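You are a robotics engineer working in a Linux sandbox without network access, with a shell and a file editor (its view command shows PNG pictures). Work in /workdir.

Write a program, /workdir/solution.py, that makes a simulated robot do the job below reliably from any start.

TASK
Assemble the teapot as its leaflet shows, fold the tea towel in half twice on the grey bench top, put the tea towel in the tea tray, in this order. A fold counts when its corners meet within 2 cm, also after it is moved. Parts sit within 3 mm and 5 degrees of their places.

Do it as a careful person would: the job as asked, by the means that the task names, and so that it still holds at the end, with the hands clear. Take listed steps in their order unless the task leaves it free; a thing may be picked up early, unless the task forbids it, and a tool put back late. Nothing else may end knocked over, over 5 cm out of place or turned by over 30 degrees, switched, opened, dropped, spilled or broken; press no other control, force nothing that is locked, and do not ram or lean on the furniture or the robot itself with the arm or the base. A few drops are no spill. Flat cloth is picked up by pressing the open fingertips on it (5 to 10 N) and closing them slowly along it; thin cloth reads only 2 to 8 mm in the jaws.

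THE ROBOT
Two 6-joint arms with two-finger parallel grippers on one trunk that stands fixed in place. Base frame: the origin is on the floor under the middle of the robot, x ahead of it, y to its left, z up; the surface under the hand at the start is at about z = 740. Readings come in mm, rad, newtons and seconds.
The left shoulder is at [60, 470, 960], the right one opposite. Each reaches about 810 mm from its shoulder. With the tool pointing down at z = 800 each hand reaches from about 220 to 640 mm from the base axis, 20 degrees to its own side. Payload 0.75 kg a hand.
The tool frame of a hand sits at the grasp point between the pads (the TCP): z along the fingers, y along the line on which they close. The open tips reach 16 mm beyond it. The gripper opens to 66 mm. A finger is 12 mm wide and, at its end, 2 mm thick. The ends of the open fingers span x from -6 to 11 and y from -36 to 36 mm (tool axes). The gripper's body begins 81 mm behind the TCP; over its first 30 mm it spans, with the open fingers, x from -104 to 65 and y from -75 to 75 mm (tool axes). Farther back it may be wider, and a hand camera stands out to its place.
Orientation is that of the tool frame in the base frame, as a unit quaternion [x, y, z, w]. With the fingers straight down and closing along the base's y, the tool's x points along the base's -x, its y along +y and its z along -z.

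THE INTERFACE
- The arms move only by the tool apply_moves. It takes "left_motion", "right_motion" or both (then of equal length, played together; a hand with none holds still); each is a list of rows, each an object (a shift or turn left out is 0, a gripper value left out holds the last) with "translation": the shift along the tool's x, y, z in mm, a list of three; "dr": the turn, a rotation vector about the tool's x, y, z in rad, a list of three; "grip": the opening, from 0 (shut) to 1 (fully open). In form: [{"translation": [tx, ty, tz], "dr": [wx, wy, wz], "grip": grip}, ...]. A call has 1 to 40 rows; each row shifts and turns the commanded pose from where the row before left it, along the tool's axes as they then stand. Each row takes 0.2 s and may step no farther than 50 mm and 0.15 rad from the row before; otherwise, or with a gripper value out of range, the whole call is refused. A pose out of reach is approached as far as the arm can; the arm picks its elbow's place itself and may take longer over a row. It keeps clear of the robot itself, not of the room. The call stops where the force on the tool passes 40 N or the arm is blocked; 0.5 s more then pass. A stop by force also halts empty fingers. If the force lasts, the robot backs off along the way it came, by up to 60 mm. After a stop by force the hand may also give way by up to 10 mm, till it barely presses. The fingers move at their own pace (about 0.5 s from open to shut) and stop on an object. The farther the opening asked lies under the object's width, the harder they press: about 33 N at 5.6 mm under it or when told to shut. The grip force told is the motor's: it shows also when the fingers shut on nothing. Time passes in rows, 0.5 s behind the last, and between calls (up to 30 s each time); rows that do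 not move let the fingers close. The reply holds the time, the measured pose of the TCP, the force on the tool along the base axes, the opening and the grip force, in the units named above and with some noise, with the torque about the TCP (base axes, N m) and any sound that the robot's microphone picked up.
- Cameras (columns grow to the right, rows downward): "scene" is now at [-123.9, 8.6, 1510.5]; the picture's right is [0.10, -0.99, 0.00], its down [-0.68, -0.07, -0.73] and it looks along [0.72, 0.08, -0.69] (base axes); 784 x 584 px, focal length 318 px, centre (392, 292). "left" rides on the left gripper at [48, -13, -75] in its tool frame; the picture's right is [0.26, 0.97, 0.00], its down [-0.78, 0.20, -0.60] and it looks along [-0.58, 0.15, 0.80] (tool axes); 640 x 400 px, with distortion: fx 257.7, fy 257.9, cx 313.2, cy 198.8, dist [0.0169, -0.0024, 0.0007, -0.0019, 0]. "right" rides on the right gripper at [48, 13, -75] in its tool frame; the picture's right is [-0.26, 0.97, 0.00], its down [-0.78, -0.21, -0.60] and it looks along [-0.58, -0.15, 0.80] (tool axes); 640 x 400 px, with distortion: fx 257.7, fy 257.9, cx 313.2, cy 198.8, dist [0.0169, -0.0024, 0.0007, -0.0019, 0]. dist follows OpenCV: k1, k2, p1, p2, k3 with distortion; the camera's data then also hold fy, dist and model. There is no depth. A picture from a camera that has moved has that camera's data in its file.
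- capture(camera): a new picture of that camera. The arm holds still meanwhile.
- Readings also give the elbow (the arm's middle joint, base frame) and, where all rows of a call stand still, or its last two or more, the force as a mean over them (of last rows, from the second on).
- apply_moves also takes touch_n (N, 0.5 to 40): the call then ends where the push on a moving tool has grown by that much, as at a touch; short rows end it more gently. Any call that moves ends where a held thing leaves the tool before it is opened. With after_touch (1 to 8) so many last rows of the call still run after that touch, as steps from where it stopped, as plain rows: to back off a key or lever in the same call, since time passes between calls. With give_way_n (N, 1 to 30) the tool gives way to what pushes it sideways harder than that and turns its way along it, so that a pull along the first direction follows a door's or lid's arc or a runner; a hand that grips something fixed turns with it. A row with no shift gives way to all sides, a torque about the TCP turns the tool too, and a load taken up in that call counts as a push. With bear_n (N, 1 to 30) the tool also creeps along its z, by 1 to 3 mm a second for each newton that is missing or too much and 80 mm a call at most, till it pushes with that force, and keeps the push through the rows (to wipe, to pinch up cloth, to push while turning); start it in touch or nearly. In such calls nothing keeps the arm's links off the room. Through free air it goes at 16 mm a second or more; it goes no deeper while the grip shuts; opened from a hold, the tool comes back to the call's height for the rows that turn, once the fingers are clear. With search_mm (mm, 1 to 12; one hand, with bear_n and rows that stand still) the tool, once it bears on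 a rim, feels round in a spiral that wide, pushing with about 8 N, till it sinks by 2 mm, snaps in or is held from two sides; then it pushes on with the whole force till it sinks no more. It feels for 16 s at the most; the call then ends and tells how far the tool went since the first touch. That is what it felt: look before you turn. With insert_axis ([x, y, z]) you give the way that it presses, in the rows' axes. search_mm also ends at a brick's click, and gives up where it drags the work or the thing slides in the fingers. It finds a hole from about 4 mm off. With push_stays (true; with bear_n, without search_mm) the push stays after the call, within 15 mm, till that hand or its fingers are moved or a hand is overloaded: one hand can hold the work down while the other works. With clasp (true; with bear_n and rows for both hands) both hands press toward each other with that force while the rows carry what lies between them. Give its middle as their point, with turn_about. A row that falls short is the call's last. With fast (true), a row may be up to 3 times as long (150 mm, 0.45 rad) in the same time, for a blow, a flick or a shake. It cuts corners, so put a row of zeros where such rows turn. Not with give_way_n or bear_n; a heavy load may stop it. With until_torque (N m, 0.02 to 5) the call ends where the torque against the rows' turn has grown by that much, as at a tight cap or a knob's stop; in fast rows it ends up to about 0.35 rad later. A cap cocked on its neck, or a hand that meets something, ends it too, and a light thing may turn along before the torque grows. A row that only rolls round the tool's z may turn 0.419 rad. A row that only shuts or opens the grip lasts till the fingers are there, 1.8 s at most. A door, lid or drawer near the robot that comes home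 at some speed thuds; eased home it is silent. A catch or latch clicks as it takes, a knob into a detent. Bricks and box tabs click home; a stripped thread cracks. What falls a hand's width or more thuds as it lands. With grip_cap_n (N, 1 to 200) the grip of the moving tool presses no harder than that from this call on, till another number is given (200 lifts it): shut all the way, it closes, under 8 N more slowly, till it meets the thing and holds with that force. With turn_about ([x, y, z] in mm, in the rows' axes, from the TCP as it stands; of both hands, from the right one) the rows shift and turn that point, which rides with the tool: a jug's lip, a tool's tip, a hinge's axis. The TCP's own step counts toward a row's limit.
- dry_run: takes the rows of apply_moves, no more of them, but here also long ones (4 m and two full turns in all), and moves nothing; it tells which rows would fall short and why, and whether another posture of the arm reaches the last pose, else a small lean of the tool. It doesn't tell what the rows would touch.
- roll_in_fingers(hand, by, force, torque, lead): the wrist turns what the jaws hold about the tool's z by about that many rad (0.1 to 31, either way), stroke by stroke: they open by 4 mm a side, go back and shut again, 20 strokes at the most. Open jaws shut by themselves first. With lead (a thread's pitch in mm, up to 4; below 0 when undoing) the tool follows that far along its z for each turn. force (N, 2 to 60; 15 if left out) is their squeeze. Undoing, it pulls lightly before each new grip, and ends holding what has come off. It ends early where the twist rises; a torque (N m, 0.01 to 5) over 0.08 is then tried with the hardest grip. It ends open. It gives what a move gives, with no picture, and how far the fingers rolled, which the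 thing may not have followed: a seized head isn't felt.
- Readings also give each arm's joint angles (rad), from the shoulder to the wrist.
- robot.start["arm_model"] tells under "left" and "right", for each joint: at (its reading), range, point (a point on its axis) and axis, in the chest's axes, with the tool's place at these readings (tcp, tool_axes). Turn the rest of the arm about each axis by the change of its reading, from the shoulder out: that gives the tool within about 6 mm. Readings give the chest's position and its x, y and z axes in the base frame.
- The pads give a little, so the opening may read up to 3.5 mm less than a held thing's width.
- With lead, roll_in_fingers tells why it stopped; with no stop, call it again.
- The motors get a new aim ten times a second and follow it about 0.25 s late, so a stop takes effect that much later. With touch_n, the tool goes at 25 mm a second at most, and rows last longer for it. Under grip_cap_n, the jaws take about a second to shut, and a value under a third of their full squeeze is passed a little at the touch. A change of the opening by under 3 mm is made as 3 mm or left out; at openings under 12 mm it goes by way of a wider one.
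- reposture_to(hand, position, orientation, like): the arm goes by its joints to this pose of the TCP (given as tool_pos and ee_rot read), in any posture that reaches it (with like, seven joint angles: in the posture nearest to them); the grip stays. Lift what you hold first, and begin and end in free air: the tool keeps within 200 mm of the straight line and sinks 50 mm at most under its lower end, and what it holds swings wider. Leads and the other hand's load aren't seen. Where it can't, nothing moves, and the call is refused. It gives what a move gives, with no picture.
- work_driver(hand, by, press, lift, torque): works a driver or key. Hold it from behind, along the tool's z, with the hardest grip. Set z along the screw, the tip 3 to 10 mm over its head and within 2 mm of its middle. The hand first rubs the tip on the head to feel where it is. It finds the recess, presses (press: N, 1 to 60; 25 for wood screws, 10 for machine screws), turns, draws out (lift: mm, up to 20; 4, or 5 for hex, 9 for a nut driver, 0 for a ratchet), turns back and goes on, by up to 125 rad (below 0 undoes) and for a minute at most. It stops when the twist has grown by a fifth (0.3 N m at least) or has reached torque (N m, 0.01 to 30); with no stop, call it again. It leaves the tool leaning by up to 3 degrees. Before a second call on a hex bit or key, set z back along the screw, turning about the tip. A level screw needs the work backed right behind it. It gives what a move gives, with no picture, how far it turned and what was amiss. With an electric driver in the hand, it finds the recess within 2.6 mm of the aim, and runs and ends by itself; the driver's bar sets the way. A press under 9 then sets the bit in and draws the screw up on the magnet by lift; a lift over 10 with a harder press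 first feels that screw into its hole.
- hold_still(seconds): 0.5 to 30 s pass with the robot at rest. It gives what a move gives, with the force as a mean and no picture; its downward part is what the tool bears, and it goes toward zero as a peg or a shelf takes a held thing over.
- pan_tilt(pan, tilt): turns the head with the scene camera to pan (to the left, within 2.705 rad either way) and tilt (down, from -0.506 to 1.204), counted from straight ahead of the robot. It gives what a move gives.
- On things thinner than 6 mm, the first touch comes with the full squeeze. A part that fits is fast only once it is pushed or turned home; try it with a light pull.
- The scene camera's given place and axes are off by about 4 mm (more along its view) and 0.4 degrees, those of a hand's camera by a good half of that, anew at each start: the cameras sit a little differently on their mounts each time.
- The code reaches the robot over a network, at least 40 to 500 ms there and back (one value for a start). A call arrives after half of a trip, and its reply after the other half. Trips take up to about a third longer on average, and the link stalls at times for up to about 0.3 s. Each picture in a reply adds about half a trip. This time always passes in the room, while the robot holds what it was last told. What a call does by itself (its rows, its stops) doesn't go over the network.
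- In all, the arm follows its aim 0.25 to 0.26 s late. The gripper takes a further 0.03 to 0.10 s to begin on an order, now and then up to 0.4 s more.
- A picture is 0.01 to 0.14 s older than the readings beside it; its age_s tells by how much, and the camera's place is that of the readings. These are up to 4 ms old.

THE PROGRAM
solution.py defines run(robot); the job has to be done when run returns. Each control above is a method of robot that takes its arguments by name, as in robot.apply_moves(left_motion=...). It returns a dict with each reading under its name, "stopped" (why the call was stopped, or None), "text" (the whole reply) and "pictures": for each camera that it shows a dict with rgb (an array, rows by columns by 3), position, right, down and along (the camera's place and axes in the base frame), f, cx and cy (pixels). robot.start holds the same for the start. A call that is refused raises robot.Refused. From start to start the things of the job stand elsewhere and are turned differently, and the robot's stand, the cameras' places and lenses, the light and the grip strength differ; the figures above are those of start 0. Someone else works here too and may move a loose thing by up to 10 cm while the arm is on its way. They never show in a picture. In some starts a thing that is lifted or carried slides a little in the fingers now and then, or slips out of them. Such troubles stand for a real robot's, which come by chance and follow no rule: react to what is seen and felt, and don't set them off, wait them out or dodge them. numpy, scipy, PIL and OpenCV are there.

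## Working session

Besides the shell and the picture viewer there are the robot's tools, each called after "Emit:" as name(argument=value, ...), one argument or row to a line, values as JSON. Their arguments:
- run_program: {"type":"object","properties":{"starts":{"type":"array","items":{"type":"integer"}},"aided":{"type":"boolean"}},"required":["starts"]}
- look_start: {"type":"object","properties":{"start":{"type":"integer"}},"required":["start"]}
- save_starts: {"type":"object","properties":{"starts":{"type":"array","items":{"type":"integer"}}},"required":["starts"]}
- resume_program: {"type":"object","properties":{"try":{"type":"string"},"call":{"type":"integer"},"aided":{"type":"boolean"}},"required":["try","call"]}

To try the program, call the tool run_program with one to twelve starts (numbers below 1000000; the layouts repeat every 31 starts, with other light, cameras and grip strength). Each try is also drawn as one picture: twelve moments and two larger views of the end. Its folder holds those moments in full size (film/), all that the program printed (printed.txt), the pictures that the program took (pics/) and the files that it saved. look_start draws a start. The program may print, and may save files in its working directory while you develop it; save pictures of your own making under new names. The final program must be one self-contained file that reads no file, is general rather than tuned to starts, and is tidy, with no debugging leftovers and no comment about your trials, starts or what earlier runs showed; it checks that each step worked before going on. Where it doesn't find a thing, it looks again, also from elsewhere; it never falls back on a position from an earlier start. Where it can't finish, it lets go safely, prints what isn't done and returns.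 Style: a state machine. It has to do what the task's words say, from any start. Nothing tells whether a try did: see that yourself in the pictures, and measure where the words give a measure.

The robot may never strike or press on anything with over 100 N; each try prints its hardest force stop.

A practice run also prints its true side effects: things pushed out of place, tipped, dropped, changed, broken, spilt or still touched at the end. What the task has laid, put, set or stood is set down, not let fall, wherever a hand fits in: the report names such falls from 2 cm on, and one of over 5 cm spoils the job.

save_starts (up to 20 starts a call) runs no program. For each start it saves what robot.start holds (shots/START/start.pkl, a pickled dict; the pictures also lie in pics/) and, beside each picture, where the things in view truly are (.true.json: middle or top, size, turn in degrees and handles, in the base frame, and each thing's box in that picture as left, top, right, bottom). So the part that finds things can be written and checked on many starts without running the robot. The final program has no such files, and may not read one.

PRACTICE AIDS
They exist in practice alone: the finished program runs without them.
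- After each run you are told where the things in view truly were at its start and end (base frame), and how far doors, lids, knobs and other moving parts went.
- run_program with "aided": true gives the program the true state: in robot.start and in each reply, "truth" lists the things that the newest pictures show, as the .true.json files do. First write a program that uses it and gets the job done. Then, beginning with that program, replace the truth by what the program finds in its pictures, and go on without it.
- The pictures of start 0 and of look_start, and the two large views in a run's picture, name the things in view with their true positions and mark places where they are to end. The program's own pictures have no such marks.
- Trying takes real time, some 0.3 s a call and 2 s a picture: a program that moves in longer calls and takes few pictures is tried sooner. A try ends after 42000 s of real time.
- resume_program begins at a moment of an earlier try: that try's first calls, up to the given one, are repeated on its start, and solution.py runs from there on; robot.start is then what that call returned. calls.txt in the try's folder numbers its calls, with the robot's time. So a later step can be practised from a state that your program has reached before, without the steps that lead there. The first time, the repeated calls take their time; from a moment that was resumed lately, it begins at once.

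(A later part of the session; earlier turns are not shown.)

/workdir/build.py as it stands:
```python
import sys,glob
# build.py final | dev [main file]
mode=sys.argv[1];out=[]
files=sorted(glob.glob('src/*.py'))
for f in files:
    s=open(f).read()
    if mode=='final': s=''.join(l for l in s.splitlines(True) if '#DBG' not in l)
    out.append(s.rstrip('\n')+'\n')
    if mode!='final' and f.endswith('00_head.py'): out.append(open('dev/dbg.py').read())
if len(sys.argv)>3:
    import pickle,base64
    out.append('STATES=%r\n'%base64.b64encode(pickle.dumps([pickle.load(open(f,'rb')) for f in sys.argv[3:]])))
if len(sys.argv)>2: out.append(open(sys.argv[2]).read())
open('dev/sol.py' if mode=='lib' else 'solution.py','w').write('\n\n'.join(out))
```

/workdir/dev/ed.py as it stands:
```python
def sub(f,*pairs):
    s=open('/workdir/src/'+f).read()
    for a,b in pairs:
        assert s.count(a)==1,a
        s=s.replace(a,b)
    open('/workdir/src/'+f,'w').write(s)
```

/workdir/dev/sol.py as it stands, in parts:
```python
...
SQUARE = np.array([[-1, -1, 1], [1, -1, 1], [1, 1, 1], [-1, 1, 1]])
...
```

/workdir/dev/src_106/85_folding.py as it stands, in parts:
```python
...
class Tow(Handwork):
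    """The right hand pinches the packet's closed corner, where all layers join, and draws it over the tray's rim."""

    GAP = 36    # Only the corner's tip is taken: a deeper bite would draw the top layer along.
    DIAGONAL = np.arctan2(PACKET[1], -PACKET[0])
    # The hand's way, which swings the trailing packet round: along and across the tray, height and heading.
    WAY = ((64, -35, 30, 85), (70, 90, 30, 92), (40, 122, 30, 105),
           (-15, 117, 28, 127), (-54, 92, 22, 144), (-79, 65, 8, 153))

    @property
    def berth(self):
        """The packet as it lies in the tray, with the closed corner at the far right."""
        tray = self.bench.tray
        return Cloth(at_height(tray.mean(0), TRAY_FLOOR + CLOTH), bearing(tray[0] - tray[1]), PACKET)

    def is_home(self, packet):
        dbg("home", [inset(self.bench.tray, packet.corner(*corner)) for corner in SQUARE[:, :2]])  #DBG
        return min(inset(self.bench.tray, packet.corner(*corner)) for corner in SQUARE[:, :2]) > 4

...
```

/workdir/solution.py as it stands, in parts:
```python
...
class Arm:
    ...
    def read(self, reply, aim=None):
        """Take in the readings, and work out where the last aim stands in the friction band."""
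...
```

View /tmp/m.png

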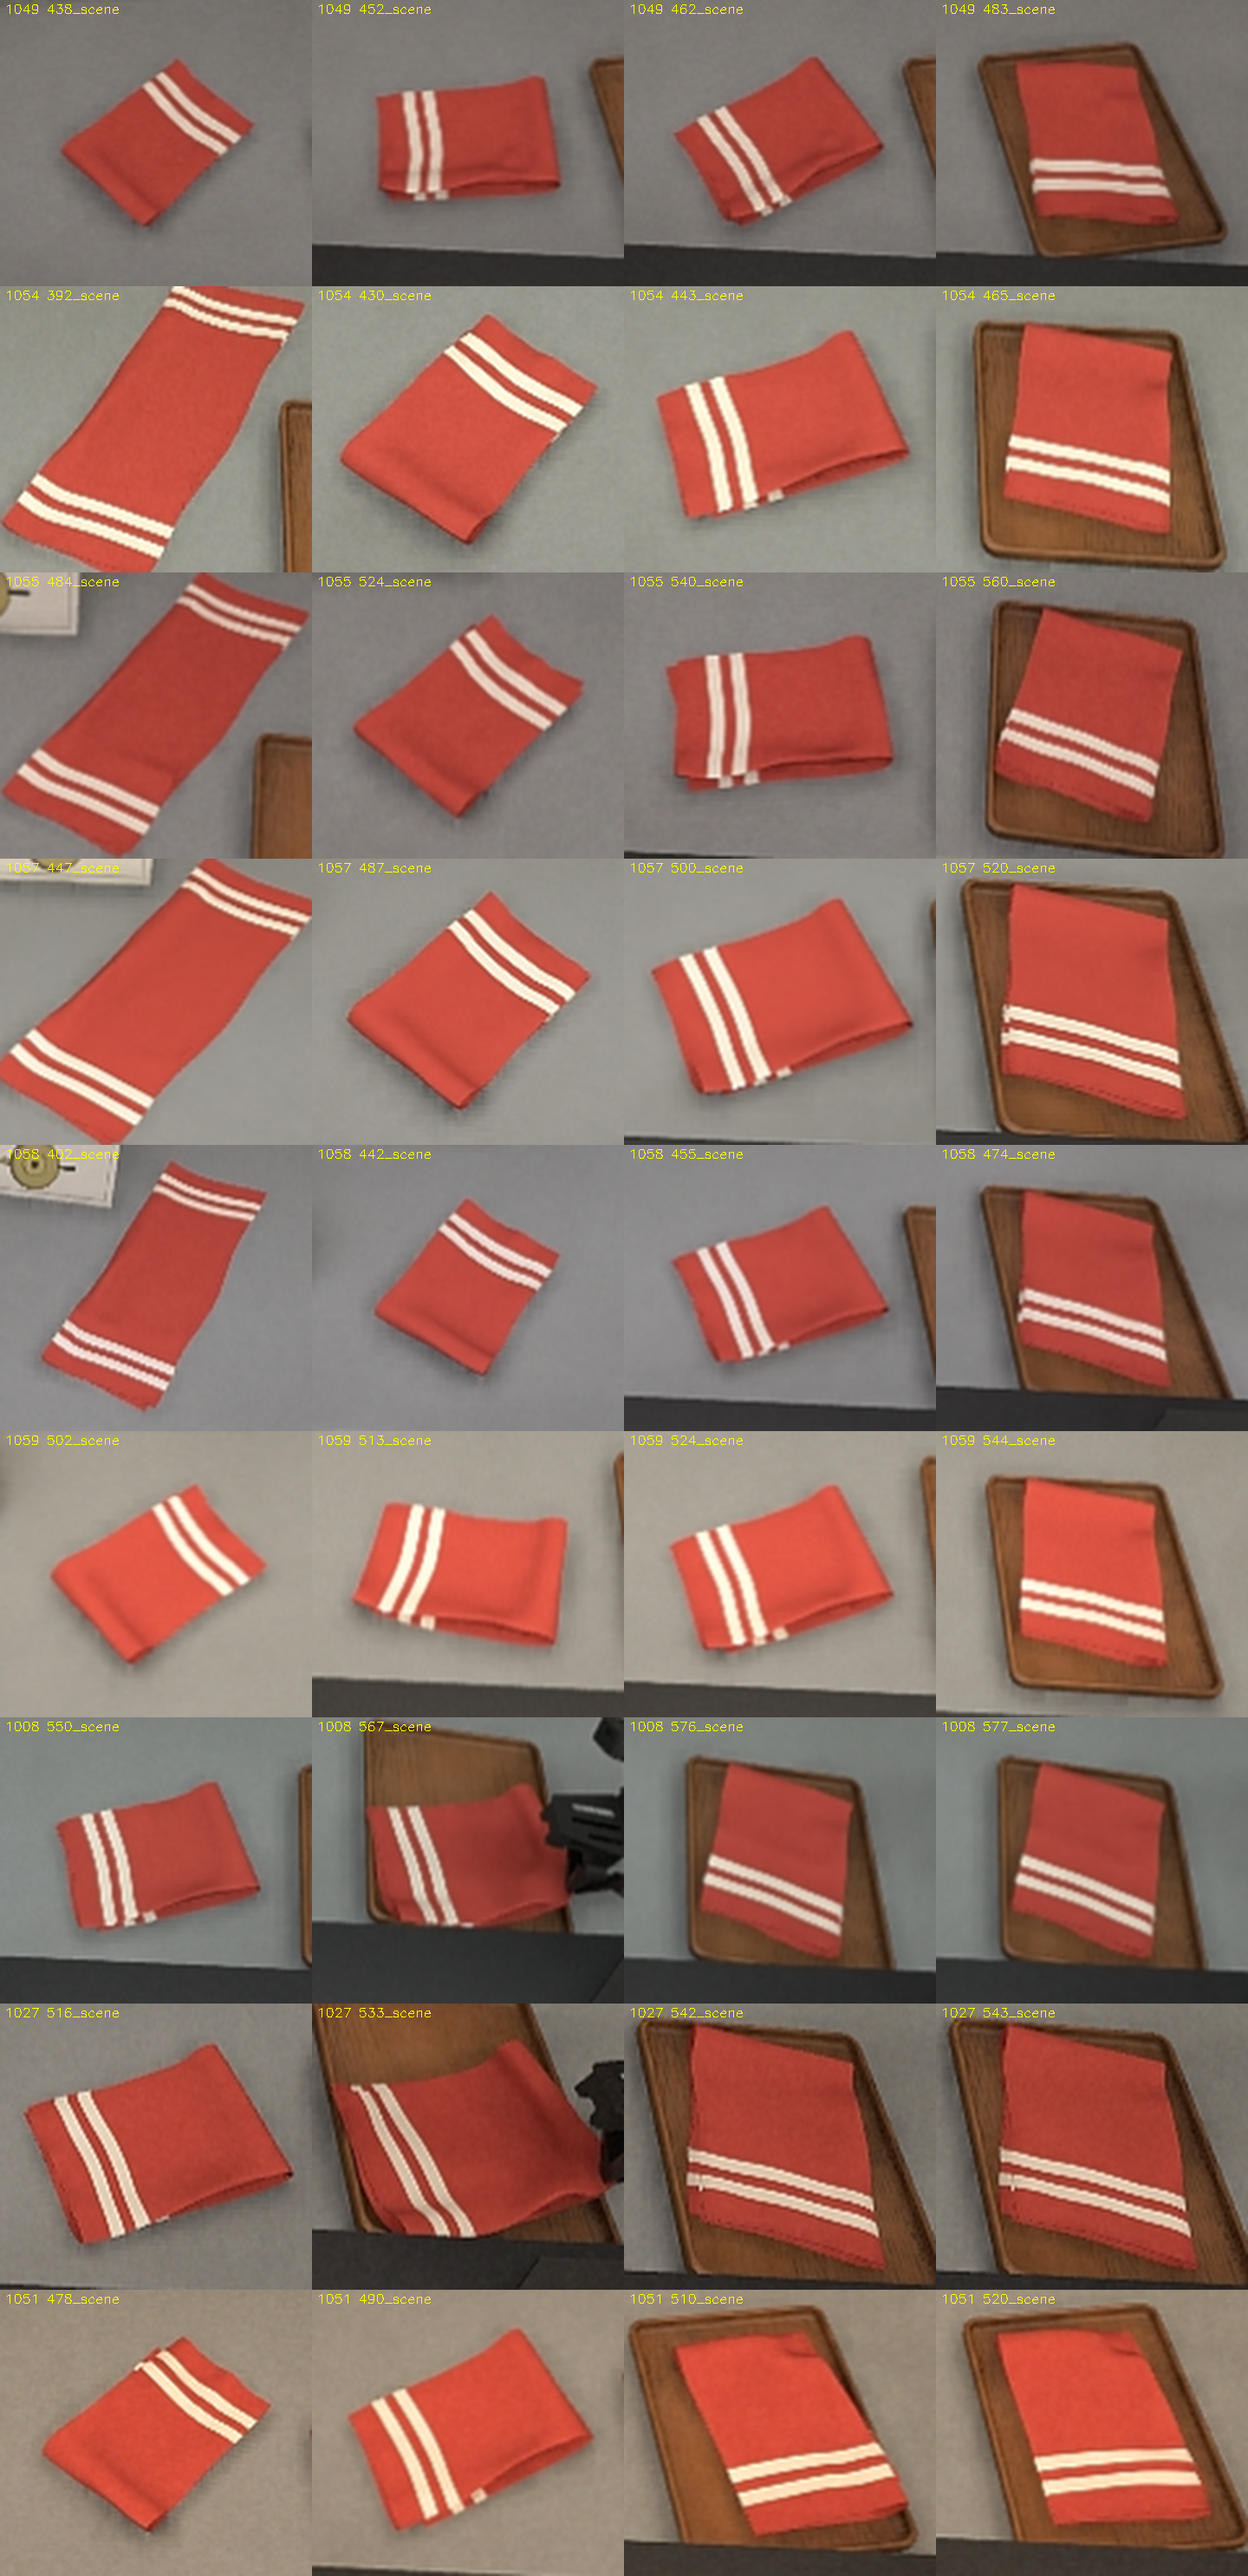

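```bash
cd /workdir/dev && python - <<'E'
from ed import sub
sub('85_folding.py',("""(40, 122, 30, 105),
           (-15, 117, 28, 127), (-54, 92, 22, 144), (-79, 65, 8, 153))""","""(44, 124, 30, 105),
           (-8, 120, 28, 127), (-46, 94, 22, 144), (-70, 65, 8, 153))"""),("for corner in SQUARE[:, :2]) > 4","for corner in SQUARE[:, :2]) > 6"))
E
cd .. && python build.py lib && cat dev/scan_t.py | head -30; (time python dev/mock.py "range(31)" 180) 2>&1 | tail -40 | cut -c1-200
```

```text
from pv import *
import time
from multiprocessing import Pool
def pic_view(g,s,opening=66):
    side=g[:-4].split('_')[-1];j=json.load(open(g[:-3]+'json'));j['rgb']=np.array(Image.open(g).convert('RGB'))
    a=Arm(side);vars(a).update(s['arms'][side=='right'])
    R=rot(rotvec(np.column_stack([j[k] for k in('right','down','along')])))@GIVEN[side][1].T;p=np.array(j['position'])-R@GIVEN[side][0]
    a.joints=a.angles(p-a.given_shoulder,R);a.opening=opening
    return View(j,a)
def one(d):
    s=first_state(d);w=W(s);out=[]
    for g in sorted(glob.glob(d+'/pics/0*_[lr]*.png'))[2::2]:
        v=pic_view(g,s)
        for p in PARTS[1:]:
            t=time.time();true=Sighting(v,p,w.bench.poses[p]).search(3)
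            try: seen=w.bench.scan(v,p)
            except Exception as e: print(g,p.name,repr(e));continue
            near=min(PARTS,key=lambda q:length(w.bench.feet[q]-seen.foot))
            out.append((g,p.name,seen.merit,seen.share,length(seen.foot-w.bench.feet[p]),true.share,seen.distance,time.time()-t,near.name,length(w.bench.feet[near]-seen.foot),seen.foot))
    return out
if __name__=='__main__':
    R=sum(Pool().map(one,sys.argv[1:]),[]);pickle.dump(R,open('/tmp/scan.pkl','wb'))
    for p in PARTS[1:]:
        T=np.array([r[2:8] for r in R if r[1]==p.name and r[4]<20]);F=np.array([r[2:8] for r in R if r[1]==p.name and r[4]>=20])
        print(p.name,len(T),'true merit pct',np.percentile(T[:,0],[0,5,50]).round(2).tolist(),'err',np.percentile(T[:,2],[50,95,100]).round(1),'| false',len(F),np.percentile(F[:,0],[50,95,100]).round(2).tolist(),'missed',(F[:,3]>0.9).sum(),'time',T[:,5].mean().round(1))
    for r in R:
        if r[4]>=20 and r[2]>0.42: print(r[0][9:],r[1],np.round(r[2:7],2).tolist(),r[8],round(r[9]),r[10])
0 0 1 [370.  80.]-25 1 park1189:relbow=20 Tow2275:rrest=7
1 0 1 [410.  20.]-30 1 park1189:lelbow=20 park1189:relbow=20 Tow2275:rrest=7
2 0 1 [390.   0.]-30 1 park1189:lelbow=20 park1189:relbow=20 Tow2275:rrest=7
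3 1 1 [390. -10.]-35 1 park1189:relbow=20 Fir2043:lpot=17 park1189:lelbow=20 Tow2275:rrest=7
4 0 1 [370. -70.]-25 1 Fir2043:lpot=17 park1189:lelbow=20 slide1934:lpot=20 Tow2275:rrest=7
5 1 1 [410.   0.]-40 1 park1189:relbow=20 Fir2043:lpot=15 park1189:lelbow=20 Tow2275:rrest=7
6 0 1 [390.   0.]-35 1 take2014:lpot=15 press1845:lpot=15 shut1854:lpot=15 park1189:lelbow=20 park1189:relbow=20 slide1936:lpot=17 Tow2275:rrest=7
7 0 1 [410.  10.]-30 1 press1845:lpot=16 shut1854:lpot=16 Fir2043:lpot=16 park1189:lelbow=20 Tow2275:rrest=7
8 0 1 [390.   0.]-35 1 park1189:lelbow=20 park1189:relbow=20 Tow2275:rrest=7
9 0 1 [410.   0.]-45 1 park1189:lelbow=20 park1189:relbow=20 Tow2275:rrest=7
10 0 1 [390.   0.]-35 1 Fir2043:lpot=20 park1189:lelbow=20 Tow2275:rrest=7
11 0 2 [370.  80.]-25 1 park1189:relbow=20 smooth2219:rrest=7 Tow2275:rrest=7
12 0 1 [410.  10.]-30 1 park1189:lelbow=20 Tow2275:rrest=7
13 0 1 [410.   0.]-35 1 park1189:lelbow=20 park1189:relbow=20 Tow2275:rrest=7
14 0 1 [390.   0.]-35 1 park1189:lelbow=20 park1189:relbow=20 Tow2275:rrest=7
15 0 1 [410.   0.]-35 1 Fir2043:lpot=20 park1189:lelbow=20 Tow2275:rrest=7
16 0 1 [390.   0.]-35 1 Fir2043:lpot=16 park1189:lelbow=20 park1189:relbow=20 Tow2275:rrest=7
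17 0 1 [410.   0.]-30 1 park1189:lelbow=20 park1189:relbow=20 Tow2275:rrest=7
18 0 1 [390.   0.]-35 1 Fir2043:lpot=16 park1189:relbow=20 Tow2275:rrest=7
19 0 1 [390. -10.]-35 1 Fir2043:lpot=15 park1189:lelbow=20 park1189:relbow=20 Tow2275:rrest=7
20 0 1 [390.   0.]-35 1 Fir2043:lpot=20 park1189:lelbow=20 park1189:relbow=20 Tow2275:rrest=7
21 0 1 [410.  60.]-30 1 park1189:relbow=20 Tow2275:rrest=7
22 0 1 [390. -10.]-35 1 Fir2043:lpot=16 park1189:lelbow=20 Tow2275:rrest=7
23 0 1 [390.   0.]-35 1 Fir2043:lpot=19 park1189:lelbow=20 park1189:relbow=20 Tow2275:rrest=7
24 0 1 [390.   0.]-35 1 park1189:lelbow=20 park1189:relbow=20 Tow2275:rrest=7
25 0 1 [390.   0.]-30 1 park1189:lelbow=20 park1189:relbow=20 Tow2275:rrest=7
26 0 1 [410.   0.]-35 1 park1189:lelbow=20 park1189:relbow=20 Tow2275:rrest=7
27 1 1 [410.   0.]-35 1 park1189:relbow=20 look_at1840:lpot=19 park1189:lelbow=20 Tow2275:rrest=7
28 1 1 [410.  40.]-35 1 park1189:relbow=20 press1845:lpot=20 shut1854:lpot=20 park1189:lelbow=20 Tow2275:rrest=7
29 0 1 [390.   0.]-35 1 Fir2043:lpot=16 park1189:lelbow=20 park1189:relbow=20 Tow2275:rrest=7
30 0 1 [390.   0.]-35 1 park1189:lelbow=20 park1189:relbow=20 Tow2275:rrest=7

real	3m36.750s
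user	3m34.697s
sys	0m1.225s
```

```bash
cd /workdir && python build.py final && python dev/lint.py; awk 'length>120' solution.py; grep -n -i "dbg\|truth" solution.py; wc -l solution.py; ls runs | tail -5
```

```text
undefined set()
once []
attrs set()
2258 solution.py
109_start1055
110_start1055
111_start1055
112_start1055
113_start1053
```

```bash
cd /workdir && rm -rf dev/src_114 && cp -r src dev/src_114 && cp solution.py dev/final_114.py && python -c "import ast;ast.parse(open('solution.py').read())" && echo ok
```

```text
ok
```

Emit:
run_program(
  starts=[1060,1061,1062,1063,1064,1065,1066,1067,1068,1069,1070,1071],
)

```text
start 1060: the program ran to its end; ended at 279 s after 101 calls; force stops 0; side effects: none; picture: runs/114_start1060/film.png
truly, at the start (base frame, mm): teapot warmer base middle [426.0, 329.0, 746.0], turned -95.0 degrees; candle dish middle [567.0, 147.0, 746.0], turned -4.0 degrees; tealight middle [711.0, -345.0, 748.0], turned -1.0 degrees; warmer ring middle [479.0, 557.0, 762.0], turned 120.0 degrees; enamel teapot middle [267.0, 407.0, 786.0], turned -97.0 degrees; tea strainer middle [553.0, 311.0, 773.0], turned 21.0 degrees; teapot lid middle [692.0, -156.0, 756.0], turned 58.0 degrees; tea towel middle [364.0, 69.0, 741.0], its own corners [[209.0, -131.0, 741.0], [490.0, -142.0, 741.0], [512.0, 260.0, 741.0], [231.0, 271.0, 744.0]], 100% lying open; grey bench top top [550.0, 50.0, 740.0], turned -90.0 degrees; tray top [354.0, -297.0, 746.0], turned -93.0 degrees
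truly, at the end (base frame, mm): teapot warmer base middle [426.0, 329.0, 746.0], turned -95.0 degrees; candle dish middle [567.0, 147.0, 746.0], turned -4.0 degrees; tealight middle [711.0, -345.0, 748.0], turned -1.0 degrees; warmer ring middle [479.0, 557.0, 762.0], turned 120.0 degrees; enamel teapot middle [267.0, 407.0, 786.0], turned -97.0 degrees; tea strainer middle [553.0, 311.0, 773.0], turned 21.0 degrees; teapot lid middle [692.0, -156.0, 756.0], turned 58.0 degrees; tea towel middle [366.0, 67.0, 741.0], its own corners [[212.0, -131.0, 742.0], [491.0, -143.0, 741.0], [513.0, 258.0, 741.0], [232.0, 268.0, 743.0]], 100% lying open; grey bench top top [550.0, 50.0, 740.0], turned -90.0 degrees; tray top [354.0, -297.0, 746.0], turned -93.0 degrees
look_for_parts: 'NoneType' object has no attribute 'pose'
look_for_parts: 'NoneType' object has no attribute 'pose'
look_for_parts: 'NoneType' object has no attribute 'pose'
look_for_parts: 'NoneType' object has no attribute 'pose'
look_for_parts: 'NoneType' object has no attribute 'pose'
look_for_parts: 'NoneType' object has no attribute 'pose'
look_for_parts: 'NoneType' object has no attribute 'pose'
look_for_parts: 'NoneType' object has no attribute 'pose'
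Not done: assemble the teapot; fold the tea towel; fold it again; put it in the tea tray

start 1061: the program ran to its end; ended at 267 s after 103 calls; force stops 0; side effects: none; picture: runs/114_start1061/film.png
truly, at the start (base frame, mm): teapot warmer base middle [484.0, 335.0, 746.0], turned -95.0 degrees; candle dish middle [445.0, -450.0, 746.0], turned -110.0 degrees; tealight middle [609.0, -202.0, 748.0], turned -35.0 degrees; warmer ring middle [635.0, 481.0, 762.0], turned 51.0 degrees; enamel teapot middle [305.0, 406.0, 786.0], turned -93.0 degrees; tea strainer middle [662.0, 213.0, 773.0], turned -148.0 degrees; teapot lid middle [753.0, -336.0, 756.0], turned -45.0 degrees; tea towel middle [455.0, 48.0, 741.0], its own corners [[335.0, -174.0, 741.0], [614.0, -139.0, 741.0], [569.0, 261.0, 741.0], [291.0, 226.0, 744.0]], 100% lying open; grey bench top top [600.0, 50.0, 740.0], turned -90.0 degrees; tray top [382.0, -279.0, 746.0], turned -81.0 degrees
truly, at the end (base frame, mm): teapot warmer base middle [484.0, 335.0, 746.0], turned -95.0 degrees; candle dish middle [445.0, -450.0, 746.0], turned -110.0 degrees; tealight middle [609.0, -202.0, 748.0], turned -35.0 degrees; warmer ring middle [635.0, 481.0, 762.0], turned 51.0 degrees; enamel teapot middle [305.0, 406.0, 786.0], turned -93.0 degrees; tea strainer middle [662.0, 213.0, 773.0], turned -148.0 degrees; teapot lid middle [753.0, -336.0, 756.0], turned -45.0 degrees; tea towel middle [456.0, 47.0, 741.0], its own corners [[340.0, -175.0, 742.0], [618.0, -137.0, 741.0], [566.0, 262.0, 741.0], [289.0, 221.0, 744.0]], 100% lying open; grey bench top top [600.0, 50.0, 740.0], turned -90.0 degrees; tray top [382.0, -279.0, 746.0], turned -81.0 degrees
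look_for_parts: 'NoneType' object has no attribute 'pose'
look_for_parts: 'NoneType' object has no attribute 'pose'
look_for_parts: 'NoneType' object has no attribute 'pose'
look_for_parts: 'NoneType' object has no attribute 'pose'
look_for_parts: 'NoneType' object has no attribute 'pose'
look_for_parts: 'NoneType' object has no attribute 'pose'
look_for_parts: 'NoneType' object has no attribute 'pose'
look_for_parts: 'NoneType' object has no attribute 'pose'
Not done: assemble the teapot; fold the tea towel; fold it again; put it in the tea tray

start 1062: the program ran to its end; ended at 279 s after 98 calls; force stops 0; side effects: none; picture: runs/114_start1062/film.png
truly, at the start (base frame, mm): teapot warmer base middle [431.0, 325.0, 746.0], turned -92.0 degrees; candle dish middle [668.0, -172.0, 746.0], turned 175.0 degrees; tealight middle [679.0, -254.0, 748.0], turned 100.0 degrees; warmer ring middle [532.0, 453.0, 762.0], turned 90.0 degrees; enamel teapot middle [277.0, 340.0, 786.0], turned -82.0 degrees; tea strainer middle [586.0, 260.0, 773.0], turned 126.0 degrees; teapot lid middle [600.0, -397.0, 756.0], turned -158.0 degrees; tea towel middle [342.0, -10.0, 741.0], its own corners [[184.0, -207.0, 741.0], [465.0, -223.0, 741.0], [493.0, 179.0, 741.0], [212.0, 194.0, 744.0]], 100% lying open; grey bench top top [550.0, 0.0, 740.0], turned -90.0 degrees; tray top [371.0, -353.0, 746.0], turned -88.0 degrees; tea tray middle [371.0, -353.0, 749.0], turned -88.0 degrees
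truly, at the end (base frame, mm): teapot warmer base middle [431.0, 325.0, 746.0], turned -92.0 degrees; candle dish middle [668.0, -172.0, 746.0], turned 175.0 degrees; tealight middle [679.0, -254.0, 748.0], turned 100.0 degrees; warmer ring middle [532.0, 453.0, 762.0], turned 90.0 degrees; enamel teapot middle [277.0, 340.0, 786.0], turned -82.0 degrees; tea strainer middle [586.0, 260.0, 773.0], turned 126.0 degrees; teapot lid middle [600.0, -397.0, 756.0], turned -158.0 degrees; tea towel middle [343.0, -11.0, 741.0], its own corners [[186.0, -208.0, 741.0], [466.0, -223.0, 741.0], [493.0, 178.0, 741.0], [212.0, 191.0, 743.0]], 100% lying open; grey bench top top [550.0, 0.0, 740.0], turned -90.0 degrees; tray top [371.0, -353.0, 746.0], turned -88.0 degrees
look_for_parts: 'NoneType' object has no attribute 'pose'
look_for_parts: 'NoneType' object has no attribute 'pose'
look_for_parts: 'NoneType' object has no attribute 'pose'
look_for_parts: 'NoneType' object has no attribute 'pose'
look_for_parts: 'NoneType' object has no attribute 'pose'
look_for_parts: 'NoneType' object has no attribute 'pose'
look_for_parts: 'NoneType' object has no attribute 'pose'
look_for_parts: 'NoneType' object has no attribute 'pose'
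Not done: assemble the teapot; fold the tea towel; fold it again; put it in the tea tray

start 1063: the program ran to its end; ended at 266 s after 98 calls; force stops 0; side effects: none; picture: runs/114_start1063/film.png
truly, at the start (base frame, mm): teapot warmer base middle [526.0, 275.0, 746.0], turned -172.0 degrees; candle dish middle [643.0, -465.0, 746.0], turned -85.0 degrees; tealight middle [607.0, -210.0, 748.0], turned 31.0 degrees; warmer ring middle [685.0, 412.0, 762.0], turned 33.0 degrees; enamel teapot middle [358.0, 295.0, 786.0], turned -101.0 degrees; tea strainer middle [504.0, 442.0, 773.0], turned -16.0 degrees; teapot lid middle [631.0, -320.0, 756.0], turned 115.0 degrees; tea towel middle [413.0, -59.0, 741.0], its own corners [[260.0, -260.0, 741.0], [541.0, -269.0, 741.0], [559.0, 133.0, 741.0], [278.0, 142.0, 744.0]], 100% lying open; grey bench top top [600.0, -50.0, 740.0], turned -90.0 degrees; tray top [384.0, -427.0, 746.0], turned -96.0 degrees; tea tray middle [384.0, -427.0, 749.0], turned -96.0 degrees
truly, at the end (base frame, mm): teapot warmer base middle [526.0, 275.0, 746.0], turned -172.0 degrees; candle dish middle [643.0, -465.0, 746.0], turned -85.0 degrees; tealight middle [607.0, -210.0, 748.0], turned 31.0 degrees; warmer ring middle [685.0, 412.0, 762.0], turned 33.0 degrees; enamel teapot middle [358.0, 295.0, 786.0], turned -101.0 degrees; tea strainer middle [504.0, 442.0, 773.0], turned -16.0 degrees; teapot lid middle [631.0, -320.0, 756.0], turned 115.0 degrees; tea towel middle [414.0, -60.0, 741.0], its own corners [[258.0, -258.0, 741.0], [539.0, -270.0, 741.0], [563.0, 130.0, 741.0], [282.0, 142.0, 744.0]], 100% lying open; grey bench top top [600.0, -50.0, 740.0], turned -90.0 degrees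; tray top [384.0, -427.0, 746.0], turned -96.0 degrees; tea tray middle [384.0, -427.0, 749.0], turned -96.0 degrees
look_for_parts: 'NoneType' object has no attribute 'pose'
look_for_parts: 'NoneType' object has no attribute 'pose'
look_for_parts: 'NoneType' object has no attribute 'pose'
look_for_parts: 'NoneType' object has no attribute 'pose'
look_for_parts: 'NoneType' object has no attribute 'pose'
look_for_parts: 'NoneType' object has no attribute 'pose'
look_for_parts: 'NoneType' object has no attribute 'pose'
look_for_parts: 'NoneType' object has no attribute 'pose'
Not done: assemble the teapot; fold the tea towel; fold it again; put it in the tea tray

start 1064: the program ran to its end; ended at 276 s after 107 calls; force stops 0; side effects: none; picture: runs/114_start1064/film.png
truly, at the start (base frame, mm): teapot warmer base middle [452.0, 294.0, 746.0], turned -59.0 degrees; candle dish middle [612.0, -87.0, 746.0], turned -159.0 degrees; tealight middle [538.0, -407.0, 748.0], turned 102.0 degrees; warmer ring middle [435.0, 462.0, 762.0], turned 16.0 degrees; enamel teapot middle [288.0, 416.0, 786.0], turned -89.0 degrees; tea strainer middle [619.0, 282.0, 773.0], turned -158.0 degrees; teapot lid middle [548.0, -303.0, 756.0], turned 25.0 degrees; tea towel middle [367.0, 10.0, 741.0], its own corners [[225.0, -199.0, 741.0], [506.0, -192.0, 741.0], [503.0, 210.0, 741.0], [221.0, 203.0, 744.0]], 100% lying open; grey bench top top [550.0, 0.0, 740.0], turned -90.0 degrees; tray top [322.0, -326.0, 746.0], turned -90.0 degrees; tea tray middle [322.0, -326.0, 749.0], turned -90.0 degrees
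truly, at the end (base frame, mm): teapot warmer base middle [452.0, 294.0, 746.0], turned -59.0 degrees; candle dish middle [612.0, -87.0, 746.0], turned -159.0 degrees; tealight middle [538.0, -407.0, 748.0], turned 102.0 degrees; warmer ring middle [435.0, 462.0, 762.0], turned 16.0 degrees; enamel teapot middle [288.0, 416.0, 786.0], turned -89.0 degrees; tea strainer middle [619.0, 282.0, 773.0], turned -158.0 degrees; teapot lid middle [548.0, -303.0, 756.0], turned 25.0 degrees; tea towel middle [367.0, 9.0, 741.0], its own corners [[225.0, -199.0, 742.0], [506.0, -193.0, 741.0], [501.0, 210.0, 741.0], [221.0, 200.0, 743.0]], 100% lying open; grey bench top top [550.0, 0.0, 740.0], turned -90.0 degrees; tray top [322.0, -326.0, 746.0], turned -90.0 degrees
look_for_parts: 'NoneType' object has no attribute 'pose'
look_for_parts: 'NoneType' object has no attribute 'pose'
look_for_parts: 'NoneType' object has no attribute 'pose'
look_for_parts: 'NoneType' object has no attribute 'pose'
look_for_parts: 'NoneType' object has no attribute 'pose'
look_for_parts: 'NoneType' object has no attribute 'pose'
look_for_parts: 'NoneType' object has no attribute 'pose'
look_for_parts: 'NoneType' object has no attribute 'pose'
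Not done: assemble the teapot; fold the tea towel; fold it again; put it in the tea tray

start 1065: the program ran to its end; ended at 236 s after 86 calls; force stops 0; side effects: none; picture: runs/114_start1065/film.png
truly, at the start (base frame, mm): teapot warmer base middle [525.0, 490.0, 746.0], turned -65.0 degrees; candle dish middle [544.0, -56.0, 746.0], turned -173.0 degrees; tealight middle [623.0, 127.0, 748.0], turned 75.0 degrees; warmer ring middle [615.0, 712.0, 762.0], turned 11.0 degrees; enamel teapot middle [253.0, 528.0, 786.0], turned 76.0 degrees; tea strainer middle [481.0, 635.0, 773.0], turned 27.0 degrees; teapot lid middle [471.0, -335.0, 756.0], turned -98.0 degrees; tea towel middle [385.0, 201.0, 741.0], its own corners [[236.0, -4.0, 742.0], [518.0, -6.0, 741.0], [527.0, 397.0, 741.0], [245.0, 399.0, 744.0]], 100% lying open; grey bench top top [550.0, 200.0, 740.0], turned -90.0 degrees; tray top [335.0, -148.0, 746.0], turned -92.0 degrees
truly, at the end (base frame, mm): teapot warmer base middle [525.0, 490.0, 746.0], turned -65.0 degrees; candle dish middle [544.0, -56.0, 746.0], turned -173.0 degrees; tealight middle [623.0, 127.0, 748.0], turned 75.0 degrees; warmer ring middle [615.0, 712.0, 762.0], turned 11.0 degrees; enamel teapot middle [253.0, 528.0, 786.0], turned 76.0 degrees; tea strainer middle [481.0, 635.0, 773.0], turned 27.0 degrees; teapot lid middle [471.0, -335.0, 756.0], turned -98.0 degrees; tea towel middle [384.0, 200.0, 741.0], its own corners [[236.0, -5.0, 741.0], [518.0, -6.0, 741.0], [526.0, 396.0, 741.0], [245.0, 398.0, 744.0]], 100% lying open; grey bench top top [550.0, 200.0, 740.0], turned -90.0 degrees; tray top [335.0, -148.0, 746.0], turned -92.0 degrees
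look_for_parts: 'NoneType' object has no attribute 'pose'
look_for_parts: 'NoneType' object has no attribute 'pose'
look_for_parts: 'NoneType' object has no attribute 'pose'
look_for_parts: 'NoneType' object has no attribute 'pose'
look_for_parts: 'NoneType' object has no attribute 'pose'
look_for_parts: 'NoneType' object has no attribute 'pose'
look_for_parts: 'NoneType' object has no attribute 'pose'
look_for_parts: 'NoneType' object has no attribute 'pose'
Not done: assemble the teapot; fold the tea towel; fold it again; put it in the tea tray

start 1066: the program ran to its end; ended at 298 s after 101 calls; force stops 0; side effects: none; picture: runs/114_start1066/film.png
truly, at the start (base frame, mm): teapot warmer base middle [492.0, 349.0, 746.0], turned -116.0 degrees; candle dish middle [615.0, 22.0, 746.0], turned -83.0 degrees; tealight middle [616.0, -94.0, 748.0], turned 94.0 degrees; warmer ring middle [566.0, 573.0, 762.0], turned -157.0 degrees; enamel teapot middle [322.0, 425.0, 786.0], turned -91.0 degrees; tea strainer middle [452.0, 526.0, 773.0], turned -83.0 degrees; teapot lid middle [664.0, -460.0, 756.0], turned 72.0 degrees; tea towel middle [435.0, 51.0, 741.0], its own corners [[286.0, -154.0, 742.0], [568.0, -156.0, 741.0], [577.0, 247.0, 741.0], [295.0, 249.0, 744.0]], 100% lying open; grey bench top top [600.0, 50.0, 740.0], turned -90.0 degrees; tray top [375.0, -272.0, 746.0], turned -87.0 degrees; tea tray middle [375.0, -272.0, 749.0], turned -87.0 degrees
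truly, at the end (base frame, mm): teapot warmer base middle [492.0, 349.0, 746.0], turned -116.0 degrees; candle dish middle [615.0, 22.0, 746.0], turned -83.0 degrees; tealight middle [616.0, -94.0, 748.0], turned 94.0 degrees; warmer ring middle [566.0, 573.0, 762.0], turned -157.0 degrees; enamel teapot middle [322.0, 425.0, 786.0], turned -91.0 degrees; tea strainer middle [452.0, 526.0, 773.0], turned -83.0 degrees; teapot lid middle [664.0, -460.0, 756.0], turned 72.0 degrees; tea towel middle [437.0, 51.0, 741.0], its own corners [[286.0, -151.0, 742.0], [567.0, -157.0, 741.0], [579.0, 245.0, 741.0], [299.0, 249.0, 744.0]], 100% lying open; grey bench top top [600.0, 50.0, 740.0], turned -90.0 degrees; tray top [375.0, -272.0, 746.0], turned -87.0 degrees
look_for_parts: 'NoneType' object has no attribute 'pose'
look_for_parts: 'NoneType' object has no attribute 'pose'
look_for_parts: 'NoneType' object has no attribute 'pose'
look_for_parts: 'NoneType' object has no attribute 'pose'
look_for_parts: 'NoneType' object has no attribute 'pose'
look_for_parts: 'NoneType' object has no attribute 'pose'
look_for_parts: 'NoneType' object has no attribute 'pose'
look_for_parts: 'NoneType' object has no attribute 'pose'
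Not done: assemble the teapot; fold the tea towel; fold it again; put it in the tea tray

start 1067: the program ran to its end; ended at 261 s after 91 calls; force stops 0; side effects: none; picture: runs/114_start1067/film.png
truly, at the start (base frame, mm): teapot warmer base middle [535.0, 355.0, 746.0], turned -75.0 degrees; candle dish middle [581.0, -249.0, 746.0], turned -135.0 degrees; tealight middle [619.0, -162.0, 748.0], turned -42.0 degrees; warmer ring middle [643.0, 562.0, 762.0], turned -27.0 degrees; enamel teapot middle [351.0, 380.0, 786.0], turned -74.0 degrees; tea strainer middle [453.0, 603.0, 773.0], turned 159.0 degrees; teapot lid middle [585.0, -343.0, 756.0], turned 22.0 degrees; tea towel middle [399.0, 53.0, 741.0], its own corners [[265.0, -161.0, 741.0], [545.0, -144.0, 741.0], [527.0, 258.0, 741.0], [246.0, 241.0, 743.0]], 100% lying open; grey bench top top [600.0, 50.0, 740.0], turned -90.0 degrees; tray top [391.0, -301.0, 746.0], turned -93.0 degrees; teapot leaflet middle [788.0, 157.0, 873.0], turned -106.0 degrees
truly, at the end (base frame, mm): teapot warmer base middle [535.0, 355.0, 746.0], turned -75.0 degrees; candle dish middle [581.0, -249.0, 746.0], turned -135.0 degrees; tealight middle [619.0, -162.0, 748.0], turned -42.0 degrees; warmer ring middle [643.0, 562.0, 762.0], turned -27.0 degrees; enamel teapot middle [351.0, 380.0, 786.0], turned -74.0 degrees; tea strainer middle [453.0, 603.0, 773.0], turned 159.0 degrees; teapot lid middle [585.0, -343.0, 756.0], turned 22.0 degrees; tea towel middle [399.0, 53.0, 741.0], its own corners [[266.0, -161.0, 741.0], [546.0, -142.0, 741.0], [526.0, 257.0, 741.0], [245.0, 239.0, 744.0]], 100% lying open; grey bench top top [600.0, 50.0, 740.0], turned -90.0 degrees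; tray top [391.0, -301.0, 746.0], turned -93.0 degrees
look_for_parts: 'NoneType' object has no attribute 'pose'
look_for_parts: 'NoneType' object has no attribute 'pose'
look_for_parts: 'NoneType' object has no attribute 'pose'
look_for_parts: 'NoneType' object has no attribute 'pose'
look_for_parts: 'NoneType' object has no attribute 'pose'
look_for_parts: 'NoneType' object has no attribute 'pose'
look_for_parts: 'NoneType' object has no attribute 'pose'
look_for_parts: 'NoneType' object has no attribute 'pose'
Not done: assemble the teapot; fold the tea towel; fold it again; put it in the tea tray

start 1068: the program ran to its end; ended at 255 s after 100 calls; force stops 0; side effects: none; picture: runs/114_start1068/film.png
truly, at the start (base frame, mm): teapot warmer base middle [594.0, 262.0, 746.0], turned -177.0 degrees; candle dish middle [656.0, -136.0, 746.0], turned 19.0 degrees; tealight middle [759.0, -390.0, 748.0], turned 161.0 degrees; warmer ring middle [571.0, 498.0, 762.0], turned -63.0 degrees; enamel teapot middle [326.0, 302.0, 786.0], turned -80.0 degrees; tea strainer middle [425.0, 519.0, 773.0], turned -10.0 degrees; teapot lid middle [640.0, -254.0, 756.0], turned -170.0 degrees; tea towel middle [435.0, -49.0, 741.0], its own corners [[286.0, -254.0, 742.0], [568.0, -256.0, 741.0], [577.0, 147.0, 741.0], [295.0, 149.0, 744.0]], 100% lying open; grey bench top top [600.0, -50.0, 740.0], turned -90.0 degrees; tray top [421.0, -378.0, 746.0], turned -91.0 degrees; tea tray middle [421.0, -378.0, 749.0], turned -91.0 degrees
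truly, at the end (base frame, mm): teapot warmer base middle [594.0, 262.0, 746.0], turned -177.0 degrees; candle dish middle [656.0, -136.0, 746.0], turned 19.0 degrees; tealight middle [759.0, -390.0, 748.0], turned 161.0 degrees; warmer ring middle [571.0, 498.0, 762.0], turned -63.0 degrees; enamel teapot middle [326.0, 302.0, 786.0], turned -80.0 degrees; tea strainer middle [425.0, 519.0, 773.0], turned -10.0 degrees; teapot lid middle [640.0, -254.0, 756.0], turned -170.0 degrees; tea towel middle [438.0, -49.0, 741.0], its own corners [[288.0, -250.0, 742.0], [569.0, -255.0, 741.0], [581.0, 145.0, 741.0], [299.0, 149.0, 744.0]], 100% lying open; grey bench top top [600.0, -50.0, 740.0], turned -90.0 degrees; tray top [421.0, -378.0, 746.0], turned -91.0 degrees
look_for_parts: 'NoneType' object has no attribute 'pose'
look_for_parts: 'NoneType' object has no attribute 'pose'
look_for_parts: 'NoneType' object has no attribute 'pose'
look_for_parts: 'NoneType' object has no attribute 'pose'
look_for_parts: 'NoneType' object has no attribute 'pose'
look_for_parts: 'NoneType' object has no attribute 'pose'
look_for_parts: 'NoneType' object has no attribute 'pose'
look_for_parts: 'NoneType' object has no attribute 'pose'
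Not done: assemble the teapot; fold the tea towel; fold it again; put it in the tea tray

start 1069: the program ran to its end; ended at 256 s after 91 calls; force stops 0; side effects: none; picture: runs/114_start1069/film.png
truly, at the start (base frame, mm): teapot warmer base middle [439.0, 345.0, 746.0], turned -5.0 degrees; candle dish middle [554.0, -118.0, 746.0], turned 101.0 degrees; tealight middle [561.0, -231.0, 748.0], turned 138.0 degrees; warmer ring middle [544.0, 502.0, 762.0], turned -105.0 degrees; enamel teapot middle [257.0, 368.0, 786.0], turned -88.0 degrees; tea strainer middle [397.0, 517.0, 773.0], turned -123.0 degrees; teapot lid middle [634.0, -397.0, 756.0], turned -74.0 degrees; tea towel middle [385.0, 51.0, 741.0], its own corners [[236.0, -154.0, 742.0], [518.0, -156.0, 741.0], [527.0, 247.0, 741.0], [245.0, 249.0, 744.0]], 100% lying open; grey bench top top [550.0, 50.0, 740.0], turned -90.0 degrees; tray top [341.0, -276.0, 746.0], turned -84.0 degrees; tea tray middle [341.0, -276.0, 749.0], turned -84.0 degrees
truly, at the end (base frame, mm): teapot warmer base middle [439.0, 345.0, 746.0], turned -5.0 degrees; candle dish middle [554.0, -118.0, 746.0], turned 101.0 degrees; tealight middle [561.0, -231.0, 748.0], turned 138.0 degrees; warmer ring middle [544.0, 502.0, 762.0], turned -105.0 degrees; enamel teapot middle [257.0, 368.0, 786.0], turned -88.0 degrees; tea strainer middle [397.0, 517.0, 773.0], turned -123.0 degrees; teapot lid middle [634.0, -397.0, 756.0], turned -74.0 degrees; tea towel middle [387.0, 49.0, 741.0], its own corners [[240.0, -156.0, 741.0], [521.0, -155.0, 741.0], [527.0, 245.0, 741.0], [246.0, 245.0, 744.0]], 100% lying open; grey bench top top [550.0, 50.0, 740.0], turned -90.0 degrees;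 tray top [341.0, -276.0, 746.0], turned -84.0 degrees
look_for_parts: 'NoneType' object has no attribute 'pose'
look_for_parts: 'NoneType' object has no attribute 'pose'
look_for_parts: 'NoneType' object has no attribute 'pose'
look_for_parts: 'NoneType' object has no attribute 'pose'
look_for_parts: 'NoneType' object has no attribute 'pose'
look_for_parts: 'NoneType' object has no attribute 'pose'
look_for_parts: 'NoneType' object has no attribute 'pose'
look_for_parts: 'NoneType' object has no attribute 'pose'
Not done: assemble the teapot; fold the tea towel; fold it again; put it in the tea tray

start 1070: the program ran to its end; ended at 265 s after 103 calls; force stops 0; side effects: none; picture: runs/114_start1070/film.png
truly, at the start (base frame, mm): teapot warmer base middle [522.0, 301.0, 746.0], turned -57.0 degrees; candle dish middle [621.0, -113.0, 746.0], turned -37.0 degrees; tealight middle [668.0, -352.0, 748.0], turned 43.0 degrees; warmer ring middle [605.0, 514.0, 762.0], turned -173.0 degrees; enamel teapot middle [309.0, 396.0, 786.0], turned -87.0 degrees; tea strainer middle [479.0, 461.0, 773.0], turned 159.0 degrees; teapot lid middle [595.0, -461.0, 756.0], turned 149.0 degrees; tea towel middle [391.0, -21.0, 741.0], its own corners [[244.0, -226.0, 741.0], [525.0, -227.0, 741.0], [531.0, 175.0, 741.0], [250.0, 176.0, 743.0]], 100% lying open; grey bench top top [550.0, 0.0, 740.0], turned -90.0 degrees; tray top [334.0, -352.0, 746.0], turned -98.0 degrees; tea tray middle [334.0, -352.0, 749.0], turned -98.0 degrees
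truly, at the end (base frame, mm): teapot warmer base middle [522.0, 301.0, 746.0], turned -57.0 degrees; candle dish middle [621.0, -113.0, 746.0], turned -37.0 degrees; tealight middle [668.0, -352.0, 748.0], turned 43.0 degrees; warmer ring middle [605.0, 514.0, 762.0], turned -173.0 degrees; enamel teapot middle [309.0, 396.0, 786.0], turned -87.0 degrees; tea strainer middle [479.0, 461.0, 773.0], turned 159.0 degrees; teapot lid middle [580.0, -385.0, 756.0], turned 148.0 degrees; tea towel middle [392.0, -22.0, 741.0], its own corners [[245.0, -226.0, 742.0], [526.0, -227.0, 741.0], [534.0, 173.0, 741.0], [252.0, 175.0, 743.0]], 100% lying open; grey bench top top [550.0, 0.0, 740.0], turned -90.0 degrees; tray top [334.0, -352.0, 746.0], turned -98.0 degrees
look_for_parts: 'NoneType' object has no attribute 'pose'
look_for_parts: 'NoneType' object has no attribute 'pose'
look_for_parts: 'NoneType' object has no attribute 'pose'
look_for_parts: 'NoneType' object has no attribute 'pose'
look_for_parts: 'NoneType' object has no attribute 'pose'
look_for_parts: 'NoneType' object has no attribute 'pose'
look_for_parts: 'NoneType' object has no attribute 'pose'
look_for_parts: 'NoneType' object has no attribute 'pose'
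Not done: assemble the teapot; fold the tea towel; fold it again; put it in the tea tray

start 1071: the program ran to its end; ended at 302 s after 103 calls; force stops 0; side effects: none; picture: runs/114_start1071/film.png
truly, at the start (base frame, mm): teapot warmer base middle [611.0, 353.0, 746.0], turned 84.0 degrees; candle dish middle [737.0, -279.0, 746.0], turned -118.0 degrees; tealight middle [647.0, -98.0, 748.0], turned -150.0 degrees; warmer ring middle [574.0, 534.0, 762.0], turned -158.0 degrees; enamel teapot middle [326.0, 433.0, 786.0], turned -85.0 degrees; tea strainer middle [461.0, 518.0, 773.0], turned -95.0 degrees; teapot lid middle [647.0, -495.0, 756.0], turned -93.0 degrees; tea towel middle [435.0, 51.0, 741.0], its own corners [[286.0, -154.0, 742.0], [568.0, -156.0, 741.0], [577.0, 247.0, 741.0], [295.0, 249.0, 744.0]], 100% lying open; grey bench top top [600.0, 50.0, 740.0], turned -90.0 degrees; tray top [390.0, -284.0, 746.0], turned -84.0 degrees; tea tray middle [390.0, -284.0, 749.0], turned -84.0 degrees
truly, at the end (base frame, mm): teapot warmer base middle [611.0, 353.0, 746.0], turned 84.0 degrees; candle dish middle [737.0, -279.0, 746.0], turned -118.0 degrees; tealight middle [647.0, -98.0, 748.0], turned -150.0 degrees; warmer ring middle [574.0, 534.0, 762.0], turned -158.0 degrees; enamel teapot middle [326.0, 433.0, 786.0], turned -85.0 degrees; tea strainer middle [461.0, 518.0, 773.0], turned -95.0 degrees; teapot lid middle [647.0, -495.0, 756.0], turned -93.0 degrees; tea towel middle [437.0, 49.0, 741.0], its own corners [[292.0, -155.0, 741.0], [572.0, -156.0, 741.0], [577.0, 246.0, 741.0], [295.0, 243.0, 743.0]], 100% lying open; grey bench top top [600.0, 50.0, 740.0], turned -90.0 degrees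; tray top [390.0, -284.0, 746.0], turned -84.0 degrees
look_for_parts: 'NoneType' object has no attribute 'pose'
look_for_parts: 'NoneType' object has no attribute 'pose'
look_for_parts: 'NoneType' object has no attribute 'pose'
look_for_parts: 'NoneType' object has no attribute 'pose'
look_for_parts: 'NoneType' object has no attribute 'pose'
look_for_parts: 'NoneType' object has no attribute 'pose'
look_for_parts: 'NoneType' object has no attribute 'pose'
look_for_parts: 'NoneType' object has no attribute 'pose'
Not done: assemble the teapot; fold the tea towel; fold it again; put it in the tea tray
```

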